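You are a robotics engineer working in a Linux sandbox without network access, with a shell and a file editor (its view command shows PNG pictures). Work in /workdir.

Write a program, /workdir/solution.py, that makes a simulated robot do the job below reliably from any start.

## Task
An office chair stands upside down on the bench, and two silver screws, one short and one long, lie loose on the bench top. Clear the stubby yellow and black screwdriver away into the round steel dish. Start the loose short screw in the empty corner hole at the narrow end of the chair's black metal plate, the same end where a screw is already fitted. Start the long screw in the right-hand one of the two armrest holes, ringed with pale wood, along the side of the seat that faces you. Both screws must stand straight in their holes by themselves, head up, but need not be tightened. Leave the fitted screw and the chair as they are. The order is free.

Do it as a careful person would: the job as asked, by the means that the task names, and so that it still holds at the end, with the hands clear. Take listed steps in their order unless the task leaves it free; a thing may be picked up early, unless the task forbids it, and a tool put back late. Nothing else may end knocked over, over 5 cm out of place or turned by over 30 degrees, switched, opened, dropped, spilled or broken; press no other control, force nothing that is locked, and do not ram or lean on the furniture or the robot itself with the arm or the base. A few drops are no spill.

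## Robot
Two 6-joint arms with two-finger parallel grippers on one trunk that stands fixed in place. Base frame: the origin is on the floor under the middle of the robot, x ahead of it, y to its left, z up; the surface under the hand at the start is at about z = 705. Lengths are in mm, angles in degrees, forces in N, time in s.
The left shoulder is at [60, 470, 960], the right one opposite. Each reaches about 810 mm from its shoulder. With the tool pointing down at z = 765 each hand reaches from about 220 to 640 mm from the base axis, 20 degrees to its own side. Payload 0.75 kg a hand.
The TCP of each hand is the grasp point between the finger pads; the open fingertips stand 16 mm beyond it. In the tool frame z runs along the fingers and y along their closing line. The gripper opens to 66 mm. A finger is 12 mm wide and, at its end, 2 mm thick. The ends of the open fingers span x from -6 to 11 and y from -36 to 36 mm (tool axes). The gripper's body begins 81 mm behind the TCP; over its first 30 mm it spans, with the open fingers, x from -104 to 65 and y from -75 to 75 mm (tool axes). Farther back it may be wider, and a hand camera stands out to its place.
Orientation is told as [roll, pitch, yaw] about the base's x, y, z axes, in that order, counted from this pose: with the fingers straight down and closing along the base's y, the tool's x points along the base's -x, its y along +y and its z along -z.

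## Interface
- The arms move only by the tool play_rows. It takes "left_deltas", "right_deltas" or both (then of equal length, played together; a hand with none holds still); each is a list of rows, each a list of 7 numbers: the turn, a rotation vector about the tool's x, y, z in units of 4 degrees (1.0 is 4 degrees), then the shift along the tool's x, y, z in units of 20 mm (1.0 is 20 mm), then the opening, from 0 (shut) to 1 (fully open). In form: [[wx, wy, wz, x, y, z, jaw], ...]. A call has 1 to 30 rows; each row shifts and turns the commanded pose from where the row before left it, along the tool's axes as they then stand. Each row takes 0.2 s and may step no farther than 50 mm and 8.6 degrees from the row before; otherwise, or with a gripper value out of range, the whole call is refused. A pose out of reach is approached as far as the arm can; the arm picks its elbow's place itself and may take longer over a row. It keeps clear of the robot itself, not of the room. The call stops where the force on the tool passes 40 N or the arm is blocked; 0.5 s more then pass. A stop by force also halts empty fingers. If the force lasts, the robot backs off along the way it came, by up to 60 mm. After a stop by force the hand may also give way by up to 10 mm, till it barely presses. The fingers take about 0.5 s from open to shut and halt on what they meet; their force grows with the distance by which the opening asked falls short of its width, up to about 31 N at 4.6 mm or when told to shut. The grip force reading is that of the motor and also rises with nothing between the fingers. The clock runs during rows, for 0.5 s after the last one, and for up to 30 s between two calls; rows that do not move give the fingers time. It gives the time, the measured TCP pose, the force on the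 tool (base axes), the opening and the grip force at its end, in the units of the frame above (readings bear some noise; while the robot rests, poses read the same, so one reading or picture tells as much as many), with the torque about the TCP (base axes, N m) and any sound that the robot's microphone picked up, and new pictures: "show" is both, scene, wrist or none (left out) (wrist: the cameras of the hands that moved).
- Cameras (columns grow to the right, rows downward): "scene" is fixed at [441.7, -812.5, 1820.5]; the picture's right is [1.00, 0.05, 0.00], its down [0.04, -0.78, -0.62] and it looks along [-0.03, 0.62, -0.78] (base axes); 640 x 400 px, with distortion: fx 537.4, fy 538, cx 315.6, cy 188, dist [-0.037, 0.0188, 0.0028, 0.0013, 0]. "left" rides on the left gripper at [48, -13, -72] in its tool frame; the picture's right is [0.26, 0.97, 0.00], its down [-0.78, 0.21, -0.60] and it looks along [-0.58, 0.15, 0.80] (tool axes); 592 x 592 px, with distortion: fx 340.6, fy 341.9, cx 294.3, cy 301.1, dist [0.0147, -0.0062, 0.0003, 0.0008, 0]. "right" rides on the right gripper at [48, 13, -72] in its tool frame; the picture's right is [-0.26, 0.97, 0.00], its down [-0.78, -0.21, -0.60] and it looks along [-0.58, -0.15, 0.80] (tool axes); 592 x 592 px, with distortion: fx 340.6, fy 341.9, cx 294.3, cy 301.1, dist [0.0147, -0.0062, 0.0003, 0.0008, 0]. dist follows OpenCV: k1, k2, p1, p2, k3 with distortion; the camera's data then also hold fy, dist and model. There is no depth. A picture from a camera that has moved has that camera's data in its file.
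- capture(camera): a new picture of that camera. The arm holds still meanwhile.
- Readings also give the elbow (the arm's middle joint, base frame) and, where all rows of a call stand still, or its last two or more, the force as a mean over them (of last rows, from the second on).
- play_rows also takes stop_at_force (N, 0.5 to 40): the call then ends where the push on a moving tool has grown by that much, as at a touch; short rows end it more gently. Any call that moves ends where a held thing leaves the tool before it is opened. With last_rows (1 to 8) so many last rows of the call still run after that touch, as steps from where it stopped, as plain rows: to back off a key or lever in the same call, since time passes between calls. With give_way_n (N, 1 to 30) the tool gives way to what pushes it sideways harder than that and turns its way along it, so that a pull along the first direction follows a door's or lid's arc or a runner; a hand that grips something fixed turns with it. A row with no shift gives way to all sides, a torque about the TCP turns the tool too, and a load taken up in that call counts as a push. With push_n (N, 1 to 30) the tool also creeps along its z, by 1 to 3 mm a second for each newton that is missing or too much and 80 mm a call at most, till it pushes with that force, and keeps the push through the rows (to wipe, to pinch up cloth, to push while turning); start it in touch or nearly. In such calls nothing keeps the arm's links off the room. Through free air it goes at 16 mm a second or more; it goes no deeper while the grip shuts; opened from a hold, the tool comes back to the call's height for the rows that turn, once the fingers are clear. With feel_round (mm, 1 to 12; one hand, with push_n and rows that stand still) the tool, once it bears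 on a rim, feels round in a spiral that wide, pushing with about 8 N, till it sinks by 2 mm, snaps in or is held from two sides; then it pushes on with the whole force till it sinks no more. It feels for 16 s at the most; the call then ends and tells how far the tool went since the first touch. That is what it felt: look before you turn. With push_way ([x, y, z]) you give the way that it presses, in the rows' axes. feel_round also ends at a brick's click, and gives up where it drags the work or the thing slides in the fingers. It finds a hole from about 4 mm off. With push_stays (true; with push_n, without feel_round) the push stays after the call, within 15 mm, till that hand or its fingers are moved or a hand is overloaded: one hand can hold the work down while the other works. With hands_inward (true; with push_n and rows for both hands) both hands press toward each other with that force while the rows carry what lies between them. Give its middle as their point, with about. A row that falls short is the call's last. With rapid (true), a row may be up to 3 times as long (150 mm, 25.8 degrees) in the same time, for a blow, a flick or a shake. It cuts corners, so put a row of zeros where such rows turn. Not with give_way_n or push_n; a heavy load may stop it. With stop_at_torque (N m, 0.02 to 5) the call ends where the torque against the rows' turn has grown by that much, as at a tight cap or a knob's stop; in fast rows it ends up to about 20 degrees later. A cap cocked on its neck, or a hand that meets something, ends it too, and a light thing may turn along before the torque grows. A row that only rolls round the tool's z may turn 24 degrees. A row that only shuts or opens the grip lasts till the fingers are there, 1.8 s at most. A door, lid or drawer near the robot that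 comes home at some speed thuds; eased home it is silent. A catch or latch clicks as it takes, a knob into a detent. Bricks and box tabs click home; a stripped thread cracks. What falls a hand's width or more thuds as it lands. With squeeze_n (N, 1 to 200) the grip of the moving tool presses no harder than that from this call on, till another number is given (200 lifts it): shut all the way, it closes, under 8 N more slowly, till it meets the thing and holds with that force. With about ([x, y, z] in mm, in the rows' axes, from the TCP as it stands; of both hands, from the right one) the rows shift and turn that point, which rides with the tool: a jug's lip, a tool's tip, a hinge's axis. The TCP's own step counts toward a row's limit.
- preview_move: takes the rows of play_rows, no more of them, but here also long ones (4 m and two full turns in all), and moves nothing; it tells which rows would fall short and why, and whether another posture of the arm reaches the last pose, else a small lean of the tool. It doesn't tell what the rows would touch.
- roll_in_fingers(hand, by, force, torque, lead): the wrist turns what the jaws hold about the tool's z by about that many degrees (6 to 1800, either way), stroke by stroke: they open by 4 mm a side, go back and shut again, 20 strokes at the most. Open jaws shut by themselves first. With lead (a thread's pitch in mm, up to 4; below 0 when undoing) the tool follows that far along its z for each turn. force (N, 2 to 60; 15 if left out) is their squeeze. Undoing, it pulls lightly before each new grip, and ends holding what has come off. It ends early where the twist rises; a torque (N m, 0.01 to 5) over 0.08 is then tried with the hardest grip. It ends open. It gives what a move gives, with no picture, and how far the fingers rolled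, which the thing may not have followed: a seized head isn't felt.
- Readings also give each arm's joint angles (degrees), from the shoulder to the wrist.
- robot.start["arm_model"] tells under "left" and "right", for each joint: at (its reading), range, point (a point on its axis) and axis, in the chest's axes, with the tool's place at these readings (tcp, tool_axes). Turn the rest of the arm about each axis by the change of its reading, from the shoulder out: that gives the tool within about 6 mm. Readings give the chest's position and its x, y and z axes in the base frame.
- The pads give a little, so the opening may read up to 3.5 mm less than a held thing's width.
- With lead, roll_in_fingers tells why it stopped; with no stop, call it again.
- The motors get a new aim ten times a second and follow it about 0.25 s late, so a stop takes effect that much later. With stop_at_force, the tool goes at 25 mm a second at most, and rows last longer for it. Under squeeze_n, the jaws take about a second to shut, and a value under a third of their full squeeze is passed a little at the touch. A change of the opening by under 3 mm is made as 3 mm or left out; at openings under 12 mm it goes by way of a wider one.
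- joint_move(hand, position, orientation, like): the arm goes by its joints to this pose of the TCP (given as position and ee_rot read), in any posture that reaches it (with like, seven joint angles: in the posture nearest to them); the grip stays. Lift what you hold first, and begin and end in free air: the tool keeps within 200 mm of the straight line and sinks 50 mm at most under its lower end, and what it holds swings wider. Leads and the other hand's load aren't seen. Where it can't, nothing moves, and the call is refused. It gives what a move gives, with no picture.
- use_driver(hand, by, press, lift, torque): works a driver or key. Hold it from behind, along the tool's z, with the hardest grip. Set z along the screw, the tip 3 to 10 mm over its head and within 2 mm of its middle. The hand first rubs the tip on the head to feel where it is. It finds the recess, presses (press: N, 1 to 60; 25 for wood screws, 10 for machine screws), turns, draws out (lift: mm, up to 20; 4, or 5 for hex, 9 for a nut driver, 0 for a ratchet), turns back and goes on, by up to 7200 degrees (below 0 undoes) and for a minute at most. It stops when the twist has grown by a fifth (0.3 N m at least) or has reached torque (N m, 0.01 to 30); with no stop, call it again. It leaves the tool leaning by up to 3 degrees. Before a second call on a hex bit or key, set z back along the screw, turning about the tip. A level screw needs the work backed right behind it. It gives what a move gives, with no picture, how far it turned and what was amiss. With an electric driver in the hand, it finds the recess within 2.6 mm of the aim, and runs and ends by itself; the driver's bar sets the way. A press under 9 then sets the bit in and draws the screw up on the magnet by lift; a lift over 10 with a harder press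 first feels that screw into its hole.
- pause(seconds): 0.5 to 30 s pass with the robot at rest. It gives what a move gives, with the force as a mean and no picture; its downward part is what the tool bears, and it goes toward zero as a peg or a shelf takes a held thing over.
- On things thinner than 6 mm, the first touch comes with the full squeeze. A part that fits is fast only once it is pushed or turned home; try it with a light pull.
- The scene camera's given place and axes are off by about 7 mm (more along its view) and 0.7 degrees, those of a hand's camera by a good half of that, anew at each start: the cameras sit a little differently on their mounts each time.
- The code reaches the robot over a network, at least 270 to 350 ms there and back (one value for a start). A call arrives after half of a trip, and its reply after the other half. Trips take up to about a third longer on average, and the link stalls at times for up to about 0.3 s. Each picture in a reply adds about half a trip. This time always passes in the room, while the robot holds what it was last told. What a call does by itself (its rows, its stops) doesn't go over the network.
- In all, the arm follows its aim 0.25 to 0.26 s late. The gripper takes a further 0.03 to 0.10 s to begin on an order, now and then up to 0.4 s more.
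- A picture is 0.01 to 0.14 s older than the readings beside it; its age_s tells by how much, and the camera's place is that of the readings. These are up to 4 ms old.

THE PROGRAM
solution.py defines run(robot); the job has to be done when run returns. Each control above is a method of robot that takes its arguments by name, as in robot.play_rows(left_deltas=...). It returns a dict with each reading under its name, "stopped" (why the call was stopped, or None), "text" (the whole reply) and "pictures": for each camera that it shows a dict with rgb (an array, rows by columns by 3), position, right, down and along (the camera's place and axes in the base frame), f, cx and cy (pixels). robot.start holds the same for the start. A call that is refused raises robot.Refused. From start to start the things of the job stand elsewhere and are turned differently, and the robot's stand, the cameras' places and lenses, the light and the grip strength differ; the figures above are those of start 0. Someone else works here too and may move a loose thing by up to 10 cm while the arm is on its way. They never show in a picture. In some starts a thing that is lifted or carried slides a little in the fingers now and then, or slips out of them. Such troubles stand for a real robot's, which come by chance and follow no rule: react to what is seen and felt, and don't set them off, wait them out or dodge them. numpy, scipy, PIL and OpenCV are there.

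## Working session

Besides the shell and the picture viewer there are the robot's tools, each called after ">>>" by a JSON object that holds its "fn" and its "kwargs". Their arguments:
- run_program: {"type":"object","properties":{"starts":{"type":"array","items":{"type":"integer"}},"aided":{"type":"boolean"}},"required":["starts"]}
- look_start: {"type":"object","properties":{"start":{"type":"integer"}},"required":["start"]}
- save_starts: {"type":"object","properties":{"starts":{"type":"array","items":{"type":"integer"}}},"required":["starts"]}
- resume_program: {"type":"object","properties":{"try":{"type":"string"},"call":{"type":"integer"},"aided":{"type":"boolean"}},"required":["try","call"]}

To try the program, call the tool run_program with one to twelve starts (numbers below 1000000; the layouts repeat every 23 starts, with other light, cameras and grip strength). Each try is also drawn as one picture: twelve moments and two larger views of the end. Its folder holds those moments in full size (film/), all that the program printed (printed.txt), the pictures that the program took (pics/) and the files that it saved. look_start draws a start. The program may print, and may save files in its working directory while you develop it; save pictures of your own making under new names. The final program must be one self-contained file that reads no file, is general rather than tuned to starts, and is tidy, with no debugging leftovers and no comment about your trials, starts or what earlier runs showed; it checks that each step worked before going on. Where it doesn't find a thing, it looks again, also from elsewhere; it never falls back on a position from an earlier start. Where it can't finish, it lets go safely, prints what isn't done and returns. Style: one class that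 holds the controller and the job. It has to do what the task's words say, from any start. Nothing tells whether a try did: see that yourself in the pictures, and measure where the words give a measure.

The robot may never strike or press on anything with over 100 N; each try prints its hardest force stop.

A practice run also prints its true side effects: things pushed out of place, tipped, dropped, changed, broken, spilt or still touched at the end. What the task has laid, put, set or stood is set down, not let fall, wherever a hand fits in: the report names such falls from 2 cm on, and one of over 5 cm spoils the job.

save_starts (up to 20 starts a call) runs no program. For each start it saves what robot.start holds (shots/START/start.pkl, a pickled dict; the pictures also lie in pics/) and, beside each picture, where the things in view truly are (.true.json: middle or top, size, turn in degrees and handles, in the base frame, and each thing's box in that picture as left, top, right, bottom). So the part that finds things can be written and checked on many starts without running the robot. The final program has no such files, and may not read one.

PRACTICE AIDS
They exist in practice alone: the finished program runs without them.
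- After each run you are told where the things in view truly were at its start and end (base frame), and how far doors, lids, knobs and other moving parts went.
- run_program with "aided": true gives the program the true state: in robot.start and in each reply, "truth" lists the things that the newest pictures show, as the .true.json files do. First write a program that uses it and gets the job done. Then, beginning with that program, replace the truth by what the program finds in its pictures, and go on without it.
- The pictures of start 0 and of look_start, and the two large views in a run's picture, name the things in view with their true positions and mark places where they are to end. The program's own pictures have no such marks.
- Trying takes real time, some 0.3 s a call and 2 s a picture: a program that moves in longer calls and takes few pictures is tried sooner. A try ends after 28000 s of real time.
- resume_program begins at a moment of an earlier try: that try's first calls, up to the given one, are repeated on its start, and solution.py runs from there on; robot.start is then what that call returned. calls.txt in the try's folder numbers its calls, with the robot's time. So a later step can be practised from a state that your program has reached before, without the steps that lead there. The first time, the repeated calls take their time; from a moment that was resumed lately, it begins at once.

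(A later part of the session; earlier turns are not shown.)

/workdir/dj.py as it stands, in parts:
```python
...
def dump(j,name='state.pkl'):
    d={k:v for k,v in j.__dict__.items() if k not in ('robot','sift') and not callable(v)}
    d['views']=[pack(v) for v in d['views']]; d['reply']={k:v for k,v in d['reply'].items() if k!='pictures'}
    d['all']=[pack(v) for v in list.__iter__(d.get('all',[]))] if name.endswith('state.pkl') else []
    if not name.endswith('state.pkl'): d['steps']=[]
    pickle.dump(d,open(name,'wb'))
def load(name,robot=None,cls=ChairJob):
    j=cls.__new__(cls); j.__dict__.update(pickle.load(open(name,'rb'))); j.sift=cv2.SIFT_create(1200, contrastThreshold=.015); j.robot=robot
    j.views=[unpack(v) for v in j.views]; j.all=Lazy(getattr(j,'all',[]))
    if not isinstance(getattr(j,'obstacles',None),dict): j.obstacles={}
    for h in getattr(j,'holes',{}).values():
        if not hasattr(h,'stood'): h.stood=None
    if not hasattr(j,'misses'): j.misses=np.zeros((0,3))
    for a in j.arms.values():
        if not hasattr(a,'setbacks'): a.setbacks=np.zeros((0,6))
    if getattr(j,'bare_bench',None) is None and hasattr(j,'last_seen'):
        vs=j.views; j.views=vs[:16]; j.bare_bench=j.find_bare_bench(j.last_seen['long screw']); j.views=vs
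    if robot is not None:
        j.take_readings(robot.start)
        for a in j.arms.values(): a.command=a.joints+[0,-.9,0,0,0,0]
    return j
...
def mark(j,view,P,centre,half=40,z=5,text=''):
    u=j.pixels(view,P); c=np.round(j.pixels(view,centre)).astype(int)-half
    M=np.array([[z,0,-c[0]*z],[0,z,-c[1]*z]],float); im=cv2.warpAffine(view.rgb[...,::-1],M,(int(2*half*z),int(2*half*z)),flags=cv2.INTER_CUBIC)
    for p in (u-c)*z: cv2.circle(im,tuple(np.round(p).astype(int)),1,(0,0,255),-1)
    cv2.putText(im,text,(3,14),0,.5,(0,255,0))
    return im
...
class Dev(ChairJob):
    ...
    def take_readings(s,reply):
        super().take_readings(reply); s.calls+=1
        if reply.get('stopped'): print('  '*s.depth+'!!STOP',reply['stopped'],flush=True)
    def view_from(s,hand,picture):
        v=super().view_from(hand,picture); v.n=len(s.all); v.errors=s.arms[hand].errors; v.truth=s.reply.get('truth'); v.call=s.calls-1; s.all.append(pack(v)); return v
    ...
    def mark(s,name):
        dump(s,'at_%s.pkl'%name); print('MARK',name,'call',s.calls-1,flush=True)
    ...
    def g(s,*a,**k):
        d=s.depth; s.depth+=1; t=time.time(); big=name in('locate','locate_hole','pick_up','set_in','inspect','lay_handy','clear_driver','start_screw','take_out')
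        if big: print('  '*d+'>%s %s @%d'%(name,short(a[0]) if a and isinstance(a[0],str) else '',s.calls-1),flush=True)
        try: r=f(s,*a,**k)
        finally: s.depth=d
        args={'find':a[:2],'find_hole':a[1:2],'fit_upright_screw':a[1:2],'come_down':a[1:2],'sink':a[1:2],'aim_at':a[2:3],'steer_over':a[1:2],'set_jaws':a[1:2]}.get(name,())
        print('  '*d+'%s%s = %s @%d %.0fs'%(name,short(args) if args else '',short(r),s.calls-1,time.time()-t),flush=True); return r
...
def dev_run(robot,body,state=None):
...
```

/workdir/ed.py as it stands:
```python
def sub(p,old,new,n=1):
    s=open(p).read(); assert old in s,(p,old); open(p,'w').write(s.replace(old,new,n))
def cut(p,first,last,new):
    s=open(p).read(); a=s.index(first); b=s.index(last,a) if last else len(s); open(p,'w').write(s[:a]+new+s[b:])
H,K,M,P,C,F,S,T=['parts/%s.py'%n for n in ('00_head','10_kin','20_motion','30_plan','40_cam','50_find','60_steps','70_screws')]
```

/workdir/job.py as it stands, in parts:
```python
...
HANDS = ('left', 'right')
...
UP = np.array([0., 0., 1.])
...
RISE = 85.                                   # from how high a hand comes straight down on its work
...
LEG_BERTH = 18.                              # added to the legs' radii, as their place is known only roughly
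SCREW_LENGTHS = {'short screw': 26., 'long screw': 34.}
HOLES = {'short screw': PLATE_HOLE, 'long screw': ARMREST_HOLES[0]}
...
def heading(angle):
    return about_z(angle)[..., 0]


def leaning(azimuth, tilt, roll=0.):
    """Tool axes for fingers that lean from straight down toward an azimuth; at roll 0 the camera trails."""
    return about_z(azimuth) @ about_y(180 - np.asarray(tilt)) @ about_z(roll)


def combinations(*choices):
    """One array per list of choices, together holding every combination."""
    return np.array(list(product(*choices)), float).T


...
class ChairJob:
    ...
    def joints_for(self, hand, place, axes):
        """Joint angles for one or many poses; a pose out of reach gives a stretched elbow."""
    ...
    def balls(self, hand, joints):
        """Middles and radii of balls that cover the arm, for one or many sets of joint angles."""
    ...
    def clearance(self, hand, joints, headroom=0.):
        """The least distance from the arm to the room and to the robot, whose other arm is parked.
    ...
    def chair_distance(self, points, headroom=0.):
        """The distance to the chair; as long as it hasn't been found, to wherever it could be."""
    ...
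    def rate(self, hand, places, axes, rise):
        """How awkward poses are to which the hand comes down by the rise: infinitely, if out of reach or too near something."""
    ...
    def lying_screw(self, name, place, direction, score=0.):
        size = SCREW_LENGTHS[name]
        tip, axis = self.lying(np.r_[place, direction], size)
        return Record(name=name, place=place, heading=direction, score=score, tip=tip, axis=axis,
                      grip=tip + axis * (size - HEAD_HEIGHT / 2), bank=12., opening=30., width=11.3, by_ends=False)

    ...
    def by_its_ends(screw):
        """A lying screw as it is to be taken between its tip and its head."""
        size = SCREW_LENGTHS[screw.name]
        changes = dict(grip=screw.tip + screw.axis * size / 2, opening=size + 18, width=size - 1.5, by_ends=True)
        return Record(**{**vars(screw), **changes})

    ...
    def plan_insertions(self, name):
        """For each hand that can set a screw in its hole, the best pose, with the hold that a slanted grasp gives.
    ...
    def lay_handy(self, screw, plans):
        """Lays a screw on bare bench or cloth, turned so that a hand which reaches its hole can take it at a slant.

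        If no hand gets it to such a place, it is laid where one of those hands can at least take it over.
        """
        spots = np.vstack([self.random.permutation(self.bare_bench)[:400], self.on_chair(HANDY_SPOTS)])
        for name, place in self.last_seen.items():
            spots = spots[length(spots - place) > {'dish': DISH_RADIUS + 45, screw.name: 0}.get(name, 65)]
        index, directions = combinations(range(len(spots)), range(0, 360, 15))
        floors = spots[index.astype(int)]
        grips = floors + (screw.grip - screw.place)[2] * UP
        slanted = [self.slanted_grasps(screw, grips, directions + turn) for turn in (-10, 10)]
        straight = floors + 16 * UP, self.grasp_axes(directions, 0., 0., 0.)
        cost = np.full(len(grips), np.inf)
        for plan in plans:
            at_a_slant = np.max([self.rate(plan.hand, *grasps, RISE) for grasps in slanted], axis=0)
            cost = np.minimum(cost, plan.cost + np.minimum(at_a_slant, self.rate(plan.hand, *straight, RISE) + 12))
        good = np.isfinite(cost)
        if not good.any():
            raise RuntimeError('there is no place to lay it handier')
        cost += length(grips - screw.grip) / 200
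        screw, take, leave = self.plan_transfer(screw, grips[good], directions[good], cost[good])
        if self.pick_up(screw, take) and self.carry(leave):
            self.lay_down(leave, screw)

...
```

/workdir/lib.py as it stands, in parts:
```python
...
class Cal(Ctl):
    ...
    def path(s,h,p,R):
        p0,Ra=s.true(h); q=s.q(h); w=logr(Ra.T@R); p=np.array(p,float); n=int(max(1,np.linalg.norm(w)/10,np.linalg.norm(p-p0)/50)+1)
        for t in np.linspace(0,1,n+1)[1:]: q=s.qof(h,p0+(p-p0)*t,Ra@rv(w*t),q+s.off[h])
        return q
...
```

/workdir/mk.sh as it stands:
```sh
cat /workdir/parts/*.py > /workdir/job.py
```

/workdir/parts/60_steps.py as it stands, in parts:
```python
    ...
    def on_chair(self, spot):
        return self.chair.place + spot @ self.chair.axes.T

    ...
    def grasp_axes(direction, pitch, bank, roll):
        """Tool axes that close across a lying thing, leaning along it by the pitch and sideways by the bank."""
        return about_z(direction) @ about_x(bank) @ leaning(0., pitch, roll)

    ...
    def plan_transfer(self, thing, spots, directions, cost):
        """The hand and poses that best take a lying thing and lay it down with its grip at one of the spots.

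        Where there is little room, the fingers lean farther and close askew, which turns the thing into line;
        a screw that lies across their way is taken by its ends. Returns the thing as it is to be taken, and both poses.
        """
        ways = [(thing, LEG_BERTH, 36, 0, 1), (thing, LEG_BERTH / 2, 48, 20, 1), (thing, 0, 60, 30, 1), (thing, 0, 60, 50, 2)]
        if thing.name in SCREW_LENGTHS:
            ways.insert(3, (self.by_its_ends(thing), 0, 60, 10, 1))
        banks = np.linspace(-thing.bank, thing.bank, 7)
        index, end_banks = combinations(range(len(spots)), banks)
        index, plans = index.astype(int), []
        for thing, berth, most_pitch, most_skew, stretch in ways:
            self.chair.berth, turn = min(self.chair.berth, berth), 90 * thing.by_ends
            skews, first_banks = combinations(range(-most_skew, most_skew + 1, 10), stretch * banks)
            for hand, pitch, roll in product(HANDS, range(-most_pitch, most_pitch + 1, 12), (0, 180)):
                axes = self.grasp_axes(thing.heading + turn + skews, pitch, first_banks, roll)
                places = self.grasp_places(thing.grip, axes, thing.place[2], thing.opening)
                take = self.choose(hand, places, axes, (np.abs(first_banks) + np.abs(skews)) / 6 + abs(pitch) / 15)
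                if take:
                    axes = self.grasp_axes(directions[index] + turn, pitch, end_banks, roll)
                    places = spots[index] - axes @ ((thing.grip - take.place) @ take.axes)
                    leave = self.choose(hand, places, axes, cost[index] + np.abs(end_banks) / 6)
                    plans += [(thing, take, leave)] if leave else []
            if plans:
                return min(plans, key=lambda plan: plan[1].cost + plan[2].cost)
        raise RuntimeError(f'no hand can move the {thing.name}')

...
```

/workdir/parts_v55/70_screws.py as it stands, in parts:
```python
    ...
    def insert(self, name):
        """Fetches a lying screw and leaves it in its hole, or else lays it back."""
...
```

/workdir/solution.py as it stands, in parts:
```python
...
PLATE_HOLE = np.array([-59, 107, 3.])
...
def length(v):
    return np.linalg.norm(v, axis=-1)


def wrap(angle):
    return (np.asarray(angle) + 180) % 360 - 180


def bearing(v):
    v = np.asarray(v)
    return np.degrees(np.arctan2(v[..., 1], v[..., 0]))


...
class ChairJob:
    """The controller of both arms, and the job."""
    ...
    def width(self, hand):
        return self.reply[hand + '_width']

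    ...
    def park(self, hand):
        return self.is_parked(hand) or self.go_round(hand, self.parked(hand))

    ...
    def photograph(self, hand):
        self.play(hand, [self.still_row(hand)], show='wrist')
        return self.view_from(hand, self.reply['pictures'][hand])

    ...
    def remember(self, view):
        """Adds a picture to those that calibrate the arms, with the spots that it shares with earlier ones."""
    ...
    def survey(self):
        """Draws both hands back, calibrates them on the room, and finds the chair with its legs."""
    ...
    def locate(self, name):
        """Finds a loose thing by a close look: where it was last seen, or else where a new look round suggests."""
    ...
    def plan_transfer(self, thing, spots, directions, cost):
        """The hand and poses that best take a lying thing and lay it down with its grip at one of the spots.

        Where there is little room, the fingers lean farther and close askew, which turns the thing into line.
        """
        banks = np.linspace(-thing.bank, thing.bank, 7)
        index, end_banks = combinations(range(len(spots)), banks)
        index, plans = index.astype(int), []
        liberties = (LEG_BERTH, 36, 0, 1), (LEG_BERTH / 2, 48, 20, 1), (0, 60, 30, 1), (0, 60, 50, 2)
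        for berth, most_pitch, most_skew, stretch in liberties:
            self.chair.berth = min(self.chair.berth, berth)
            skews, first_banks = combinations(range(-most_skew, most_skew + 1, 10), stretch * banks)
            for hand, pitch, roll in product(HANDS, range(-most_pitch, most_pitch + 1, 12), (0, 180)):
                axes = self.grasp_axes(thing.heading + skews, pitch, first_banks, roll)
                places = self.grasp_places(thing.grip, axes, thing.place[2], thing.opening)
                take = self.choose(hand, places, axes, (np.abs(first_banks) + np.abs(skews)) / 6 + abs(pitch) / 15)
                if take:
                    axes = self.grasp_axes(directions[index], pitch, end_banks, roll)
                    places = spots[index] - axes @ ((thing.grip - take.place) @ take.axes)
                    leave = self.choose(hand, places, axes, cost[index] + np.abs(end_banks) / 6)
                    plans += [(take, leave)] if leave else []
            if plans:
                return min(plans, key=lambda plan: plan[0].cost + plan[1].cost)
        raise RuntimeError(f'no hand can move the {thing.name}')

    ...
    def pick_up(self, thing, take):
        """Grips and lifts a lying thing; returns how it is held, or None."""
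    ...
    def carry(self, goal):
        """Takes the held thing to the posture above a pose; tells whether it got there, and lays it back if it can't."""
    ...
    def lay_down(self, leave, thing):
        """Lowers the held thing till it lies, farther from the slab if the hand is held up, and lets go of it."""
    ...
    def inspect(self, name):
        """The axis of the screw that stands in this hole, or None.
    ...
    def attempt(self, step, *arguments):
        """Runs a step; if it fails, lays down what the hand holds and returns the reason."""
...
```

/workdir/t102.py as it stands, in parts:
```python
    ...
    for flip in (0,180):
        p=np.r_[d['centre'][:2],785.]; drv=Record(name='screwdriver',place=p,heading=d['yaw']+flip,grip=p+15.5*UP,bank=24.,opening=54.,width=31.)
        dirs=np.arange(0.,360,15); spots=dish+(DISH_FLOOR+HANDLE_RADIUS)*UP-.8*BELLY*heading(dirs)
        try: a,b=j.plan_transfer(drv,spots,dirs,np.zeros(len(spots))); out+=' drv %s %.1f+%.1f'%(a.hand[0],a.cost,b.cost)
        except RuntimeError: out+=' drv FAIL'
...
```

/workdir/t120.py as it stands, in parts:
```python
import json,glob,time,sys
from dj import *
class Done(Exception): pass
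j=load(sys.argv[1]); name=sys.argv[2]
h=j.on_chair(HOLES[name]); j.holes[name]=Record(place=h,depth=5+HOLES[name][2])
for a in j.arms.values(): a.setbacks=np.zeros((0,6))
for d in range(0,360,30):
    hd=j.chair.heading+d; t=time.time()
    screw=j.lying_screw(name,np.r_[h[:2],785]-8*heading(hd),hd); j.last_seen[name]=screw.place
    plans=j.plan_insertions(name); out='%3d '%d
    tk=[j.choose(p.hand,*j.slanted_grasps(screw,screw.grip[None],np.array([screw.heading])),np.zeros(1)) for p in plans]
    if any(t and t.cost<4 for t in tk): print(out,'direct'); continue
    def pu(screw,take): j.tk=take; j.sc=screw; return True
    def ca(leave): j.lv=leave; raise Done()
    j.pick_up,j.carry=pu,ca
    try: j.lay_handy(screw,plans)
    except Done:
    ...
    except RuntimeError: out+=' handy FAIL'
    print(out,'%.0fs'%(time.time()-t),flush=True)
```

```bash
cd /workdir && cat > e2.py <<'E'
from ed import *
sub(S,"""        ways = [(thing, LEG_BERTH, 36, 0, 1), (thing, LEG_BERTH / 2, 48, 20, 1), (thing, 0, 60, 30, 1), (thing, 0, 60, 50, 2)]
        if thing.name in SCREW_LENGTHS:
            ways.insert(3, (self.by_its_ends(thing), 0, 60, 10, 1))
""","""        any_pitch = range(-60, 61, 4)
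        ways = [(thing, LEG_BERTH, range(-36, 37, 12), 0, 1), (thing, LEG_BERTH / 2, range(-48, 49, 12), 20, 1),
                (thing, 0, any_pitch, 30, 1), (thing, 0, any_pitch, 50, 2)]
        if thing.name in SCREW_LENGTHS:
            ways.insert(3, (self.by_its_ends(thing), 0, any_pitch, 10, 1))
""")
sub(S,"for thing, berth, most_pitch, most_skew, stretch in ways:","for thing, berth, pitches, most_skew, stretch in ways:")
sub(S,"product(HANDS, range(-most_pitch, most_pitch + 1, 12), (0, 180))","product(HANDS, pitches, (0, 180))")
E
python e2.py && sh mk.sh && sed -i 's/range(0,360,30)/range(0,360,15)/' t120.py && time python t120.py runs/064_start97/at_c228.pkl 'short screw'
```

```text
  0  handy r ends=0 6.9 lean 48 bank 0 skew 0 -> [312.  50. 723.] 14.5 0s
 15  handy r ends=0 8.4 lean 49 bank -12 skew 0 -> [445.  22. 726.] 14.1 0s
 30  handy r ends=0 12.1 lean 49 bank -12 skew -20 -> [ 261. -475.  726.] 14.4 0s
 45  handy r ends=0 9.4 lean 49 bank -12 skew -10 -> [ 261. -469.  726.] 14.4 0s
 60  handy r ends=0 12.7 lean 49 bank -12 skew -30 -> [445.  22. 726.] 14.1 0s
 75  handy r ends=1 8.4 lean 45 bank 8 skew -90 -> [368. -43. 728.] 27.9 1s
 90  handy r ends=1 7.8 lean 44 bank -4 skew -90 -> [393. -27. 726.] 26.8 1s
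105  handy r ends=1 7.3 lean 49 bank -8 skew -90 -> [311.  35. 728.] 26.5 1s
120  handy r ends=1 9.7 lean 49 bank -12 skew 80 -> [394. -26. 729.] 28.1 1s
135  handy r ends=0 12.8 lean 44 bank 4 skew 30 -> [413. -18. 724.] 27.2 0s
150  handy FAIL 1s
165  handy r ends=0 9.2 lean 49 bank 8 skew 0 -> [309.  49. 725.] 28.4 0s
180  handy r ends=0 8.1 lean 44 bank -4 skew 0 -> [407. -24. 724.] 27.6 0s
195  handy r ends=0 10.1 lean 45 bank -8 skew -10 -> [399. -32. 725.] 29.2 0s
210  handy FAIL 1s
225  handy r ends=0 14.1 lean 45 bank -12 skew -30 -> [404. -24. 727.] 27.6 0s
240  handy r ends=0 15.9 lean 46 bank -24 skew -30 -> [403. -32. 730.] 27.5 1s
255  handy FAIL 1s
270  handy r ends=1 6.9 lean 44 bank 0 skew 90 -> [308.  38. 725.] 26.7 0s
285  handy r ends=0 18.9 lean 46 bank 24 skew 50 -> [434.  43. 730.] 13.6 1s
300  handy r ends=0 16.5 lean 49 bank 24 skew 40 -> [316.  44. 730.] 13.4 1s
315  handy r ends=0 13.8 lean 46 bank 24 skew 20 -> [ 255. -446.  730.] 12.6 1s
330  handy r ends=0 12.3 lean 49 bank 12 skew 20 -> [330.  75. 726.] 14.2 0s
345  handy r ends=0 9.7 lean 48 bank 4 skew 10 -> [448.  10. 724.] 14.2 0s
real	0m11.650s
user	0m11.188s
sys	0m0.648s
```

```bash
cd /workdir && cat > t121.py <<'E'
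import json,glob,time,sys
from dj import *
j=load('runs/064_start97/at_c228.pkl'); name='short screw'
h=j.on_chair(HOLES[name]); print(h)
for a in j.arms.values(): a.setbacks=np.zeros((0,6))
j.chair.berth=0
az,ti=combinations(range(-120,121,6),range(0,80,4))
for rise in (85,60,40):
  for roll in (0,180):
    axes=leaning(az,ti,roll); pl=np.tile(h+[0,0,12],(len(az),1))-4*axes[...,2]
    r=j.rate('right',pl,axes,rise).reshape(41,20)
    print('rise',rise,'roll',roll)
    for k in range(20):
        if np.isfinite(r[:,k]).any(): print('%3d '%(4*k)+''.join('.' if not np.isfinite(x) else str(min(int(x),9)) for x in r[:,k]))
print(j.chair.rods.round())
E
python t121.py
```

```text
[ 572.05 -200.27  788.  ]
rise 85 roll 0
 44 ...........4.............................
 48 ...........43............................
rise 85 roll 180
rise 60 roll 0
 36 ...........4.............................
 40 ...........3.............................
 44 ...........43............................
 48 ...........432...........................
rise 60 roll 180
 36 ...........4.............................
rise 40 roll 0
rise 40 roll 180
[[   0.  -50.   10.    0.   45.   10.   42.]
 [   0.  -64.   22.    0.  -82.   90.   32.]
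 [   0.    0.    0.    0.    0.  330.   30.]
 [   0.    0.  305.  262.  145.  343.   12.]
 [ 258.  143.  360.  258.  143.  392.   22.]
 [   0.    0.  305.  -57.  294.  343.   12.]
 [ -56.  290.  360.  -56.  290.  392.   22.]
 [   0.    0.  305. -298.   37.  343.   12.]
 [-293.   36.  360. -293.   36.  392.   22.]
 [   0.    0.  305. -127. -272.  343.   12.]
 [-125. -267.  360. -125. -267.  392.   22.]
 [   0.    0.  305.  219. -205.  343.   12.]
 [ 216. -201.  360.  216. -201.  392.   22.]]
```

```bash
cd /workdir && cat > t122.py <<'E'
import json,glob,time,sys
from dj import *
class Done(Exception): pass
j=load('runs/064_start97/at_c228.pkl'); name='short screw'
h=j.on_chair(HOLES[name]); j.holes[name]=Record(place=h,depth=5+HOLES[name][2])
for a in j.arms.values(): a.setbacks=np.zeros((0,6))
ch=j.choose
def choose(hand,places,axes,cost,*a):
    r=ch(hand,places,axes,cost,*a); j.log.append((len(cost),r is not None)); return r
j.choose=choose
for d in (150,210,255,270):
    hd=j.chair.heading+d; j.log=[]
    screw=j.lying_screw(name,np.r_[h[:2],785]-8*heading(hd),hd); j.last_seen[name]=screw.place
    plans=j.plan_insertions(name); j.log=[]
    def pu(screw,take): raise Done()
    j.pick_up=pu
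    try: j.lay_handy(screw,plans)
    except Done: print('ok')
    except RuntimeError: print('fail')
    from collections import Counter; print(d,Counter(j.log),screw.grip)
# what binds
az,ti=combinations(range(-90,1,6),range(20,72,4))
axes=leaning(az,ti,0); pl=np.tile(h+[0,0,12],(len(az),1))-4*axes[...,2]
for rise,hr in ((0,0),(85,45)):
    q=j.joints_for('right',pl+rise*UP,axes); P,R=j.balls('right',q); g=j.chair_distance(P,hr)-R; c=j.clearance('right',q,hr)
    print('rise',rise)
    for k in range(13): print('%3d '%(20+4*k)+' '.join('%4d/%-2d'%(x,b) for x,b in zip(c.reshape(16,13)[:,k],g.argmin(1).reshape(16,13)[:,k])))
E
python t122.py
```

```text
ok
150 Counter({(49, False): 122, (35, False): 35, (7, False): 28, (805, False): 2, (49, True): 2, (35, True): 1, (805, True): 1}) [ 575.65 -218.8   791.63]
fail
210 Counter({(21, False): 124, (49, False): 122, (77, False): 121, (35, False): 35, (7, False): 28, (714, False): 6, (77, True): 3, (49, True): 2, (35, True): 1}) [ 589.89 -206.42  791.63]
ok
255 Counter({(49, False): 124, (21, False): 121, (35, False): 36, (7, False): 28, (21, True): 3, (987, True): 3}) [ 589.01 -192.    791.63]
ok
270 Counter({(49, False): 124, (21, False): 121, (77, False): 121, (35, False): 36, (7, False): 28, (609, False): 5, (21, True): 3, (77, True): 3, (609, True): 1}) [ 586.29 -187.89  791.63]
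rise 0
 20 -100/18 -100/22 -100/22 -100/22 -100/4     7/4     4/4     0/4    -6/4   -11/4   -15/4   -18/4   -21/4   -24/4   -26/4   -29/4 
 24 -100/18 -100/22 -100/22 -100/22 -100/22   14/22    9/4     3/4    -2/4    -7/4   -11/4   -15/4   -18/4   -21/4   -24/4   -26/4 
 28 -100/22 -100/22 -100/22 -100/22 -100/22 -100/22   13/22    8/4     1/4    -4/4    -8/4   -11/4   -15/4   -18/4   -21/4   -23/4 
 32 -100/22 -100/22 -100/22 -100/22 -100/22 -100/22   13/22   13/22    5/4     0/4    -4/4    -8/4   -11/4   -14/4   -17/4   -20/4 
 36 -100/22 -100/22 -100/22 -100/22 -100/22 -100/22   12/22   12/22   10/4     4/4     0/4    -4/4    -7/4   -11/4   -14/4   -17/4 
 40 -100/22 -100/22 -100/22 -100/22 -100/22 -100/22   11/22   11/22   11/22    9/4     4/4     0/4    -4/4    -8/4   -11/4   -15/4 
 44 -100/22 -100/22 -100/22 -100/22 -100/22 -100/22   10/22   10/22   10/22   10/22    8/4     3/4     0/4    -4/4    -8/4   -12/4 
 48 -100/19 -100/19 -100/19 -100/19 -100/19 -100/19    8/19    8/19    8/19    8/19    8/19    8/4     3/4    -1/4    -6/4   -10/4 
 52 -100/19 -100/19 -100/19 -100/19 -100/19 -100/19    1/19    1/19    1/19    1/19    1/19    1/19    1/19    1/4    -3/4    -8/4 
 56 -100/19 -100/19 -100/19 -100/19 -100/19 -100/19 -100/19   -4/19   -4/19   -4/19   -4/19   -4/19   -4/19   -4/19   -4/19   -6/4 
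 60 -100/19 -100/19 -100/19 -100/19 -100/19 -100/19 -100/19  -10/19  -10/19  -10/19  -10/19  -10/19  -10/19  -10/19  -10/19  -10/19
 64 -100/19 -100/19 -100/19 -100/19 -100/19 -100/19 -100/19  -16/19  -16/19  -16/19  -16/19  -16/19  -16/19  -16/19  -16/19  -16/19
 68 -100/19 -100/19 -100/19 -100/19 -100/19 -100/19 -100/19 -100/19  -23/19  -23/19  -23/19  -23/19  -23/19  -23/19  -23/19  -23/19
rise 85
 20 -100/18 -100/10 -100/10 -100/10 -100/10 -100/10 -100/10  -27/10  -30/10  -31/10  -29/10  -25/10  -25/11  -29/11  -32/11  -34/11
 24 -100/18 -100/18 -100/10 -100/10 -100/10 -100/10 -100/10  -23/10  -26/10  -25/10  -22/10  -20/11  -24/11  -27/11  -28/11  -27/11
 28 -100/18 -100/18 -100/10 -100/10 -100/10 -100/10  -11/10  -17/10  -20/10  -19/10  -16/10  -17/11  -20/11  -20/11  -22/5   -27/5 
 32 -100/18 -100/18 -100/18 -100/10 -100/10 -100/10   -5/10  -11/10  -13/10  -12/10   -9/10  -11/11  -12/11  -15/5   -21/5   -26/5 
 36 -100/18 -100/18 -100/18 -100/10 -100/10 -100/10    2/10   -3/10   -6/10   -5/10   -3/4    -3/4    -7/5   -13/5   -19/5   -24/5 
 40 -100/18 -100/18 -100/18 -100/10 -100/10 -100/10   10/10    4/10    1/10    1/4     0/4     0/4    -4/5   -10/5   -17/5   -22/5 
 44 -100/18 -100/18 -100/18 -100/22 -100/10 -100/10   19/10   12/10    8/4     5/4     3/4     3/4    -1/5    -8/5   -14/5   -19/5 
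 48 -100/18 -100/18 -100/19 -100/19 -100/19 -100/10   28/4    18/4    12/4     9/4     6/4     6/4     2/5    -4/5   -11/5   -17/5 
 52 -100/18 -100/19 -100/19 -100/19 -100/19 -100/19   34/4    22/4    16/4    12/4    10/4     8/4     6/5    -1/5    -8/5   -14/5 
 56 -100/19 -100/19 -100/19 -100/19 -100/19 -100/19   35/19   27/4    20/4    16/4    13/4    11/4     9/5     2/5    -5/5   -12/5 
 60 -100/19 -100/19 -100/19 -100/19 -100/19 -100/19   29/19   29/19   24/4    20/4    16/4    13/4    12/4     5/5    -2/5   -10/5 
 64 -100/19 -100/19 -100/19 -100/19 -100/19 -100/19   23/19   23/19   23/19   23/19   19/4    15/4    13/4     9/5     0/5    -7/5 
 68 -100/19 -100/19 -100/19 -100/19 -100/19 -100/19   16/19   16/19   16/19   16/19   16/19   16/19   14/4    12/4     4/5    -4/5 
```

```bash
cd /workdir && cat > e3.py <<'E'
from ed import *
sub(T,"""        straight = floors + 16 * UP, self.grasp_axes(directions, 0., 0., 0.)
""","""        straight = [(floors + 16 * UP, self.grasp_axes(directions, 0., 0., roll)) for roll in (0., 180.)]
""")
sub(T,"""            cost = np.minimum(cost, plan.cost + np.minimum(at_a_slant, self.rate(plan.hand, *straight, RISE) + 12))
""","""            anyhow = np.min([self.rate(plan.hand, *grasps, RISE) for grasps in straight], axis=0)
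            cost = np.minimum(cost, plan.cost + np.minimum(at_a_slant, anyhow + 12))
""")
E
python e3.py && sh mk.sh && time python t120.py runs/064_start97/at_c228.pkl 'short screw'; ls -d runs/06[2-4]_*; ls runs/062_start5/*.pkl runs/063_start*/at_c3?.pkl
```

```text
  0  handy r ends=0 6.9 lean 48 bank 0 skew 0 -> [312.  50. 723.] 14.5 0s
 15  handy r ends=0 8.4 lean 49 bank -12 skew 0 -> [445.  22. 726.] 14.1 0s
 30  handy r ends=0 12.1 lean 49 bank -12 skew -20 -> [ 261. -475.  726.] 14.4 0s
 45  handy r ends=0 9.4 lean 49 bank -12 skew -10 -> [ 261. -469.  726.] 14.4 0s
 60  handy r ends=0 12.7 lean 49 bank -12 skew -30 -> [445.  22. 726.] 14.1 1s
 75  handy r ends=1 8.4 lean 45 bank 8 skew -90 -> [368. -43. 728.] 27.9 1s
 90  handy r ends=1 7.8 lean 44 bank -4 skew -90 -> [393. -27. 726.] 26.8 1s
105  handy r ends=1 7.3 lean 49 bank -8 skew -90 -> [311.  35. 728.] 26.5 1s
120  handy r ends=1 9.7 lean 49 bank -12 skew 80 -> [394. -26. 729.] 28.1 1s
135  handy r ends=0 12.8 lean 44 bank 4 skew 30 -> [413. -18. 724.] 27.2 1s
150  handy r ends=0 19.3 lean 46 bank -24 skew 50 -> [367. -47. 730.] 28.7 1s
165  handy r ends=0 9.2 lean 49 bank 8 skew 0 -> [309.  49. 725.] 28.4 0s
180  handy r ends=0 8.1 lean 44 bank -4 skew 0 -> [407. -24. 724.] 27.6 1s
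195  handy r ends=0 10.1 lean 45 bank -8 skew -10 -> [399. -32. 725.] 29.2 1s
210  handy r ends=0 10.5 lean 49 bank -24 skew 0 -> [371. -47. 730.] 29.1 1s
225  handy r ends=0 14.1 lean 45 bank -12 skew -30 -> [404. -24. 727.] 27.6 0s
240  handy r ends=0 15.1 lean 49 bank -24 skew -30 -> [366. -42. 730.] 27.9 1s
255  handy r ends=1 8.9 lean 45 bank 12 skew -90 -> [385. -37. 730.] 26.5 1s
270  handy r ends=1 6.9 lean 44 bank 0 skew 90 -> [383. -33. 725.] 26.2 1s
285  handy r ends=1 9.0 lean 45 bank -12 skew -90 -> [385. -37. 730.] 26.4 1s
300  handy r ends=0 16.5 lean 49 bank 24 skew 40 -> [316.  44. 730.] 13.4 1s
315  handy r ends=0 13.8 lean 46 bank 24 skew 20 -> [ 255. -446.  730.] 12.6 1s
330  handy r ends=0 12.3 lean 49 bank 12 skew 20 -> [330.  75. 726.] 14.2 0s
345  handy r ends=0 9.7 lean 48 bank 4 skew 10 -> [448.  10. 724.] 14.2 0s
runs/062_start1
runs/062_start17
runs/062_start2
runs/062_start5
runs/063_start69
runs/063_start73
runs/063_start77
runs/063_start79
runs/063_start80
runs/063_start81
runs/063_start90
runs/064_start101
runs/064_start103
runs/064_start105
runs/064_start106
runs/064_start92
runs/064_start93
runs/064_start94
runs/064_start95
runs/064_start96
runs/064_start97
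runs/062_start5/at_c1058.pkl
runs/062_start5/at_c1121.pkl
runs/062_start5/at_c1173.pkl
runs/062_start5/at_c1295.pkl
runs/062_start5/at_c1348.pkl
runs/062_start5/at_c231.pkl
runs/062_start5/at_c357.pkl
runs/062_start5/at_c412.pkl
runs/062_start5/at_c637.pkl
runs/062_start5/at_c690.pkl
runs/062_start5/at_c766.pkl
runs/062_start5/at_c827.pkl
runs/062_start5/at_c916.pkl
runs/062_start5/at_c953.pkl
runs/062_start5/state.pkl
runs/063_start69/at_c35.pkl
runs/063_start73/at_c35.pkl
runs/063_start77/at_c35.pkl
runs/063_start79/at_c35.pkl
runs/063_start80/at_c35.pkl
runs/063_start81/at_c35.pkl
runs/063_start90/at_c35.pkl
real	0m15.321s
user	0m14.644s
sys	0m0.864s
```

```bash
cd /workdir && sed -i 's/try: a,b=j.plan_transfer/try: _,a,b=j.plan_transfer/' t102.py && python t102.py | cut -c1-230; for f in runs/063_start69 runs/063_start73 runs/063_start77 runs/063_start79 runs/063_start81 runs/064_start97; do for n in short long; do echo $f $n $(python t120.py $(ls $f/at_c3?.pkl) "$n screw" | awk '{ if ($2=="direct") printf "d"; else if ($3=="FAIL") printf "F"; else if ($4=="ends=1") printf "e"; else printf "h" }'); done; done
```

```text
runs/063_start69 short hhheehhhhhhhhhheehhhhhhh
runs/063_start69 long dddhddddhhhhhhhhhhhhdhhd
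runs/063_start73 short ddhhhhhhhhhhhhhhhhhdddhd
runs/063_start73 long dddddddhhhhhhhhhhddddhhh
runs/063_start77 short dhhhhhhhhhhhhhhhhhhddddd
runs/063_start77 long dddhddddhhhhhhhhhhdddhdd
runs/063_start79 short hhhhhhheeehhhhhhhhhhhhhh
runs/063_start79 long ddhhdddddhhhhhhhhhhhhhhh
runs/063_start81 short hhhhhhhhhhhhhhhhhhhhdhdd
runs/063_start81 long ddhhdddhhhhhhhhhhhhhhhdd
runs/064_start97 short hhhhheeeehhhFhhhhFeeehhh
runs/064_start97 long dddddhhhhhhhhhhhhhhhhhhdTraceback (most recent call last):
  File "/workdir/t102.py", line 19, in <module>
    try: _,a,b=j.plan_transfer(drv,spots,dirs,np.zeros(len(spots))); out+=' drv %s %.1f+%.1f'%(a.hand[0],a.cost,b.cost)
               ~~~~~~~~~~~~~~~^^^^^^^^^^^^^^^^^^^^^^^^^^^^^^^^^^^^^
  File "/workdir/job.py", line 1094, in plan_transfer
    self.chair.berth, turn = min(self.chair.berth, berth), 90 * thing.by_ends
                                                                ^^^^^^^^^^^^^
AttributeError: 'types.SimpleNamespace' object has no attribute 'by_ends'
/workdir/t120.py:18: RuntimeWarning: invalid value encountered in arccos
  y=j.tk.axes[:,1]; out+=' handy %s ends=%d %.1f lean %.0f bank %.0f skew %.0f -> %s %.1f'%(j.tk.hand[0],j.sc.by_ends,j.tk.cost,np.degrees(np.arccos(-j.tk.axes[2,2])),np.degrees(np.arcsin(y[2])),(bearing(y)-hd)%180-90,j.lv.place.round(),j.lv.cost)
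```

```bash
cd /workdir && sed -i "s/bank=24.,opening=54.,width=31.)/bank=24.,opening=54.,width=31.,by_ends=False)/" t102.py && python t102.py | cut -c1-230; sed -e 's/at_c228/at_c37/; s/(150,210,255,270)/(180,255)/' t122.py | sed '/# what binds/,$d' > t123.py; python t123.py
```

```text
A  0 dish [ 298. -227.] drv r 4.0+0.0 drv r 4.0+0.0 | s ['l2.2'] take ['-'] handy l 1.5 -> [342. 159. 721.] 6.0 | l ['r1.0', 'l1.7'] take ['-', '2.8']
A  3 dish [274. -54.] drv r 4.0+0.0 drv r 4.0+0.0 | s ['l2.2'] take ['-'] handy l 1.5 -> [342. 159. 721.] 6.0 | l ['r1.0', 'l1.7'] take ['-', '2.8']
A  7 dish [ 310. -176.] drv r 4.0+0.0 drv r 4.0+0.0 | s ['l2.2'] take ['-'] handy l 1.5 -> [342. 159. 721.] 6.0 | l ['r1.0', 'l1.7'] take ['-', '2.8']
A 15 dish [ 312. -184.] drv r 4.0+0.0 drv r 4.0+0.0 | s ['l2.2'] take ['-'] handy l 1.5 -> [342. 159. 721.] 6.0 | l ['r1.0', 'l1.7'] take ['-', '2.8']
B  1 dish [ 264. -156.] drv r 3.0+0.0 drv r 3.0+0.0 | s ['l1.3'] take ['-'] handy l 1.7 -> [302. 160. 721.] 5.0 | l ['l0.9', 'r1.0'] take ['3.1', '-']
B  8 dish [ 248. -111.] drv r 3.9+0.0 drv r 3.0+0.9 | s ['l1.3'] take ['-'] handy l 1.7 -> [302. 160. 721.] 5.0 | l ['l0.9', 'r1.0'] take ['3.1', '-']
C  2 dish [ 247. -211.] drv r 3.0+0.0 drv r 3.5+0.0 | s ['l1.8', 'r3.5'] take ['-', '-'] handy l 2.1 -> [286. 122. 723.] 5.3 | l ['r1.0', 'l2.2'] take ['-', '3.4']
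C  6 dish [ 238. -198.] drv r 3.0+0.2 drv r 3.5+0.2 | s ['l1.8', 'r3.5'] take ['-', '-'] handy l 2.1 -> [286. 122. 723.] 5.3 | l ['r1.0', 'l2.2'] take ['-', '3.4']
C 11 dish [ 263. -283.] drv r 3.0+0.0 drv r 3.0+0.0 | s ['l1.8', 'r3.5'] take ['-', '-'] handy l 2.1 -> [286. 122. 723.] 5.3 | l ['r1.0', 'l2.2'] take ['-', '3.4']
C 12 dish [ 259. -157.] drv r 2.2+0.0 drv r 2.2+0.0 | s ['l1.8', 'r3.5'] take ['-', '-'] handy l 2.1 -> [286. 122. 723.] 5.3 | l ['r1.0', 'l2.2'] take ['-', '3.4']
C 16 dish [ 259. -158.] drv r 2.2+0.0 drv r 2.2+0.0 | s ['l1.8', 'r3.5'] take ['-', '-'] handy l 2.1 -> [286. 122. 723.] 5.3 | l ['r1.0', 'l2.2'] take ['-', '3.4']
C 18 dish [ 256. -136.] drv r 2.2+0.0 drv r 2.2+0.0 | s ['l1.8', 'r3.5'] take ['-', '-'] handy l 2.1 -> [286. 122. 723.] 5.3 | l ['r1.0', 'l2.2'] take ['-', '3.4']
C 19 dish [ 245. -172.] drv r 3.0+0.0 drv r 3.5+0.0 | s ['l1.8', 'r3.5'] take ['-', '-'] handy l 2.1 -> [286. 122. 723.] 5.3 | l ['r1.0', 'l2.2'] take ['-', '3.4']
C 22 dish [ 254. -266.] drv r 3.0+0.0 drv r 2.2+0.9 | s ['l1.8', 'r3.5'] take ['-', '-'] handy l 2.1 -> [286. 122. 723.] 5.3 | l ['r1.0', 'l2.2'] take ['-', '3.4']
D  9 dish [ 249. -186.] drv r 4.0+0.8 drv r 3.9+0.0 | s ['r2.5', 'l3.2'] take ['-', '-'] handy l 1.5 -> [291. 105. 721.] 6.7 | l ['r1.0'] take ['-'] handy r 1.5 -> [258.  -8. 721.] 5.3
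D 10 dish [ 264. -198.] drv r 3.9+0.0 drv r 3.8+0.0 | s ['r2.5', 'l3.2'] take ['-', '-'] handy l 1.5 -> [291. 105. 721.] 6.7 | l ['r1.0'] take ['-'] handy r 1.5 -> [258.  -8. 721.] 5.4
D 13 dish [ 256. -169.] drv r 4.0+0.0 drv r 3.8+0.0 | s ['r2.5', 'l3.2'] take ['-', '-'] handy l 1.5 -> [291. 105. 721.] 6.7 | l ['r1.0'] take ['-'] handy l 1.5 -> [298. 142. 721.] 6.4
D 21 dish [ 253. -228.] drv r 4.0+0.4 drv r 3.9+0.0 | s ['r2.5', 'l3.2'] take ['-', '-'] handy l 1.5 -> [291. 105. 721.] 6.7 | l ['r1.0'] take ['-'] handy r 1.5 -> [282. -15. 721.] 4.7
E  4 dish [303. -51.] drv l 7.9+0.0 drv l 7.9+0.0 | s ['l1.3'] take ['-'] handy l 1.7 -> [368. 279. 721.] 5.1 | l ['r0.9', 'l1.0'] take ['-', '2.2']
E 17 dish [291.  39.] drv l 7.9+0.0 drv l 7.9+0.0 | s ['l1.3'] take ['-'] handy l 1.7 -> [368. 279. 721.] 5.1 | l ['r0.9', 'l1.0'] take ['-', '2.2']
ok
180 Counter({(49, False): 122, (35, False): 36, (7, False): 28, (49, True): 2, (1743, False): 1, (1743, True): 1}) [ 584.43 -214.52  791.63]
ok
255 Counter({(49, False): 124, (21, False): 121, (35, False): 36, (7, False): 28, (21, True): 3, (1057, True): 3}) [ 589.01 -192.    791.63]Traceback (most recent call last):
  File "/workdir/t102.py", line 8, in <module>
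    L,r=lay[n]; j=load(sorted(glob.glob('runs/%s/at_c3?.pkl'%r))[0]); T={}
                       ~~~~~~~~~~~~~~~~~~~~~~~~~~~~~~~~~~~~~~~~~^^^
IndexError: list index out of range
```

```bash
cd /workdir && cat > ends.py <<'E'
import sys; sys.path.insert(0,'/workdir')
from dj import *
import inspect,textwrap
def forced(j):
    src=textwrap.dedent(inspect.getsource(ChairJob.plan_transfer)).replace("    banks = np.lin","    ways=[(self.by_its_ends(thing),LEG_BERTH,self.pitches,0,1)]\n    banks = np.lin").replace("+ turn + skews","+ turn + skews + self.skew")
    ns=dict(vars(job)); exec(src,ns); return lambda *a: ns['plan_transfer'](j,*a)
def bench(j):
    j.survey(); f=forced(j)
    for k in range(6):
        name=('short screw','long screw')[k%2]; j.pitches=[(-44,44),(-44,44),(-48,48),(-36,36),(-44,44),(-44,44)][k]; j.skew=[0,0,10,-10,-12,12][k]
        screw=j.locate(name); spots=j.random.permutation(j.bare_bench)[:300]
        for n,p in j.last_seen.items(): spots=spots[length(spots-p)>{'dish':115,name:0}.get(n,65)]
        i,d=combinations(range(len(spots)),range(0,360,15)); g=spots[i.astype(int)]+6*UP
        try: s,take,leave=f(screw,g,d,length(g-screw.grip)/200+np.abs(wrap(2*(d-bearing(g-[60,0,0])-90)))/30)
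        except RuntimeError:
            j.pitches=range(-60,61,4); s,take,leave=f(screw,g,d,length(g-screw.grip)/200+np.abs(wrap(2*(d-bearing(g-[60,0,0])-90)))/30)
        print('TEST',k,name,'lean %.0f bank %.0f'%(np.degrees(np.arccos(-take.axes[2,2]-1e-9*0)),np.degrees(np.arcsin(take.axes[2,1]))),flush=True)
        if j.pick_up(s,take) and j.carry(leave): print('TEST held',j.width(take.hand)); j.photograph(take.hand); j.lay_down(leave,s)
        else: print('TEST FAILED')
class Proxy:
    def __init__(s,r,start): s.r=r; s.start=start
    def __getattr__(s,k): return getattr(s.r,k)
def fallen(robot):
    saved=pickle.load(open('/workdir/shots/212/start.pkl','rb'))
    def body(j):
        for hand in HANDS: j.remember(j.view_from(hand,saved['pictures'][hand]))
        rem=j.remember; j.remember=lambda v: None if any(v.rgb is p['rgb'] for p in saved['pictures'].values()) else rem(v)
        j.take_readings(robot.start)
        for a in j.arms.values(): a.command=a.joints+[0,-.9,0,0,0,0]
        fb=j.find_bare_bench; j.find_bare_bench=lambda near: fb(np.array([400,60,705.]))
        j.survey(); del j.remember, j.find_bare_bench; j.mark('survey')
        j.obstacles['long screw']=np.array([386,-194,814.]),13; j.last_seen['long screw']=np.array([386,-194,785.])
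        h=j.on_chair(PLATE_HOLE); j.last_seen['short screw']=h; j.holes['short screw']=Record(place=h,depth=8.,stood=None)
        plans=j.plan_insertions('short screw'); j.lay_handy(j.locate('short screw'),plans); j.mark('laid')
        del j.holes['short screw']; print(j.attempt(j.start_screw,'short screw')); j.park('left'); j.park('right')
    dev_run(Proxy(robot,saved),body)
def run(robot):
    if robot.start['clock']>10: fallen(robot)
    else: dev_run(robot,bench)
E
cp ends.py solution.py; tail -2 runs/067_start212/calls.txt
```

```text
2538 4148.7 s play_rows
2539 4156.3 s play_rows
```

>>> {"fn": "run_program", "kwargs": {"starts": [69,97,79]}}

```text
start 69: the program ran to its end; ended at 621 s after 371 calls; force stops 0; side effects: none; picture: runs/069_start69/film.png
truly, at the start (base frame, mm): stubby screwdriver middle [515.0, -56.0, 801.0], turned -17.0 degrees; screw dish middle [298.0, -227.0, 718.0], turned 56.0 degrees; short screw middle [364.0, 169.0, 710.0], turned 0.0 degrees; near left plate hole top [641.0, 80.0, 780.0], turned -102.0 degrees; long screw middle [335.0, 86.0, 710.0], turned -90.0 degrees; near right armrest hole top [510.0, -65.0, 780.0], turned -102.0 degrees; castor middle [399.0, -2.0, 1167.0], turned -102.0 degrees; castor socket middle [567.0, -296.0, 1135.0], turned to 0.0 degrees (shut 0.0, open 360.0); gas lift middle [700.0, -27.0, 1061.0], slid to -0.0 (shut -100.0, open 0.0); tension knob middle [700.0, -101.0, 852.0], turned to 360.0 degrees (shut 0.0, open 1440.0); castor middle [645.0, 251.0, 1167.0], turned -102.0 degrees; five-star base middle [700.0, -27.0, 1120.0], turned to -0.0 degrees (shut 0.0, open 360.0); tilt housing middle [700.0, -34.0, 840.0], turned to -0.0 degrees (shut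 0.0, open 12.0); tilt mechanism middle [700.0, -21.0, 803.0], turned -90.0 degrees; chair seat middle [718.0, -13.0, 745.0], turned -102.0 degrees
truly, at the end (base frame, mm): 
truly, parts that move: castor socket turns from 0 (shut) to 360 (open) degrees: 0 at the start, 0 to 0 on the way, 0 at the end; gas lift slides from -100 (shut) to 0 (open) mm: -0 at the start, -0 to -0 on the way, -0 at the end; tension knob turns from 0 (shut) to 1440 (open) degrees: 360 at the start, 360 to 360 on the way, 360 at the end; five-star base turns from 0 (shut) to 360 (open) degrees: -0 at the start, -0 to -0 on the way, -0 at the end; tilt housing turns from 0 (shut) to 12 (open) degrees: -0 at the start, -0 to -0 on the way, -0 at the end
487 s

start 97: the program ran to its end; ended at 549 s after 308 calls; force stops 0; side effects: none; picture: runs/069_start97/film.png
truly, at the start (base frame, mm): stubby screwdriver middle [396.0, -191.0, 801.0], turned -62.0 degrees; screw dish middle [223.0, -42.0, 718.0], turned 61.0 degrees; short screw middle [447.0, 74.0, 710.0], turned -45.0 degrees; near left plate hole top [581.0, -184.0, 780.0], turned -147.0 degrees; long screw middle [368.0, 37.0, 710.0], turned -135.0 degrees; near right armrest hole top [385.0, -194.0, 780.0], turned -147.0 degrees; castor middle [352.0, -71.0, 1167.0], turned -147.0 degrees; gas lift middle [547.0, -302.0, 1061.0], slid to -0.0 (shut -100.0, open 0.0); five-star base middle [547.0, -302.0, 1120.0], turned to -0.0 degrees (shut 0.0, open 360.0); tension knob middle [494.0, -354.0, 852.0], turned to 360.0 degrees (shut 0.0, open 1440.0); tilt housing middle [542.0, -307.0, 840.0], turned to -0.0 degrees (shut 0.0, open 12.0); tilt mechanism middle [551.0, -297.0, 803.0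], turned -135.0 degrees; chair seat middle [569.0, -305.0, 745.0], turned -147.0 degrees; height lever middle [633.0, -353.0, 845.0], turned to -0.0 degrees (shut 0.0, open 12.0); short screw middle [664.0, -268.0, 779.0], turned -127.0 degrees; red screwdriver middle [663.0, -177.0, 800.0], turned 129.0 degrees
truly, at the end (base frame, mm): stubby screwdriver middle [396.0, -191.0, 801.0], turned -62.0 degrees; screw dish middle [223.0, -42.0, 718.0], turned 61.0 degrees; short screw middle [447.0, 74.0, 710.0], turned -45.0 degrees; near left plate hole top [581.0, -184.0, 780.0], turned -147.0 degrees; long screw middle [371.0, 84.0, 710.0], turned -134.0 degrees; near right armrest hole top [385.0, -194.0, 780.0], turned -147.0 degrees; castor middle [352.0, -71.0, 1167.0], turned -147.0 degrees; chair seat middle [569.0, -305.0, 745.0], turned -147.0 degrees; tilt mechanism middle [551.0, -297.0, 803.0], turned -135.0 degrees; tilt housing middle [542.0, -307.0, 840.0], turned to -0.0 degrees (shut 0.0, open 12.0); tension knob middle [494.0, -354.0, 852.0], turned to 360.0 degrees (shut 0.0, open 1440.0); gas lift middle [547.0, -302.0, 1061.0], slid to -0.0 (shut -100.0, open 0.0); lint roller middle [116.0, -641.0, 731.0], turned -131.0 degrees; red screwdriver middle [663.0, -177.0, 800.0], turned 129.0 degrees; five-star base middle [547.0, -302.0, 1120.0], turned to -0.0 degrees (shut 0.0, open 360.0)
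truly, parts that move: gas lift slides from -100 (shut) to 0 (open) mm: -0 at the start, -0 to -0 on the way, -0 at the end; five-star base turns from 0 (shut) to 360 (open) degrees: -0 at the start, -0 to -0 on the way, -0 at the end; tension knob turns from 0 (shut) to 1440 (open) degrees: 360 at the start, 360 to 360 on the way, 360 at the end; tilt housing turns from 0 (shut) to 12 (open) degrees: -0 at the start, -0 to -0 on the way, -0 at the end; height lever turns from 0 (shut) to 12 (open) degrees: -0 at the start, -0 to -0 on the way, -0 at the end
400 s

start 79: the program ran to its end; ended at 732 s after 447 calls; force stops 1, the hardest at 40 N; side effects: none; picture: runs/069_start79/film.png
truly, at the start (base frame, mm): stubby screwdriver middle [465.0, -156.0, 801.0], turned -17.0 degrees; screw dish middle [264.0, -198.0, 718.0], turned 171.0 degrees; short screw middle [314.0, 69.0, 710.0], turned 0.0 degrees; near left plate hole top [591.0, -20.0, 780.0], turned -102.0 degrees; long screw middle [285.0, -14.0, 710.0], turned -90.0 degrees; near right armrest hole top [460.0, -165.0, 780.0], turned -102.0 degrees; castor middle [349.0, -102.0, 1167.0], turned -102.0 degrees; gas lift middle [650.0, -127.0, 1061.0], slid to -0.0 (shut -100.0, open 0.0); tension knob middle [650.0, -201.0, 852.0], turned to 360.0 degrees (shut 0.0, open 1440.0); five-star base middle [650.0, -127.0, 1120.0], turned to -0.0 degrees (shut 0.0, open 360.0); castor middle [595.0, 151.0, 1167.0], turned -102.0 degrees; tilt housing middle [650.0, -134.0, 840.0], turned to -0.0 degrees (shut 0.0, open 12.0); tilt mechanism middle [650.0, -121.0, 803.0], turned -90.0 degrees; chair seat middle [668.0, -113.0, 745.0], turned -102.0 degrees; height lever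 middle [747.0, -102.0, 845.0], turned to -0.0 degrees (shut 0.0, open 12.0); red screwdriver middle [644.0, 43.0, 800.0], turned 174.0 degrees
truly, at the end (base frame, mm): stubby screwdriver middle [465.0, -156.0, 801.0], turned -17.0 degrees; screw dish middle [264.0, -198.0, 718.0], turned 171.0 degrees; short screw middle [318.0, 76.0, 710.0], turned 55.0 degrees; near left plate hole top [591.0, -20.0, 780.0], turned -102.0 degrees; long screw middle [247.0, 109.0, 710.0], turned -127.0 degrees; near right armrest hole top [460.0, -165.0, 780.0], turned -102.0 degrees; castor middle [349.0, -102.0, 1167.0], turned -102.0 degrees; red screwdriver middle [644.0, 43.0, 800.0], turned 174.0 degrees
truly, parts that move: gas lift slides from -100 (shut) to 0 (open) mm: -0 at the start, -0 to -0 on the way, -0 at the end; tension knob turns from 0 (shut) to 1440 (open) degrees: 360 at the start, 360 to 360 on the way, 360 at the end; five-star base turns from 0 (shut) to 360 (open) degrees: -0 at the start, -0 to -0 on the way, -0 at the end; tilt housing turns from 0 (shut) to 12 (open) degrees: -0 at the start, -0 to -0 on the way, -0 at the end; height lever turns from 0 (shut) to 12 (open) degrees: -0 at the start, -0 to -0 on the way, -0 at the end
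solution.py:17: RuntimeWarning: invalid value encountered in arccos
  print('TEST',k,name,'lean %.0f bank %.0f'%(np.degrees(np.arccos(-take.axes[2,2]-1e-9*0)),np.degrees(np.arcsin(take.axes[2,1]))),flush=True)
593 s
```

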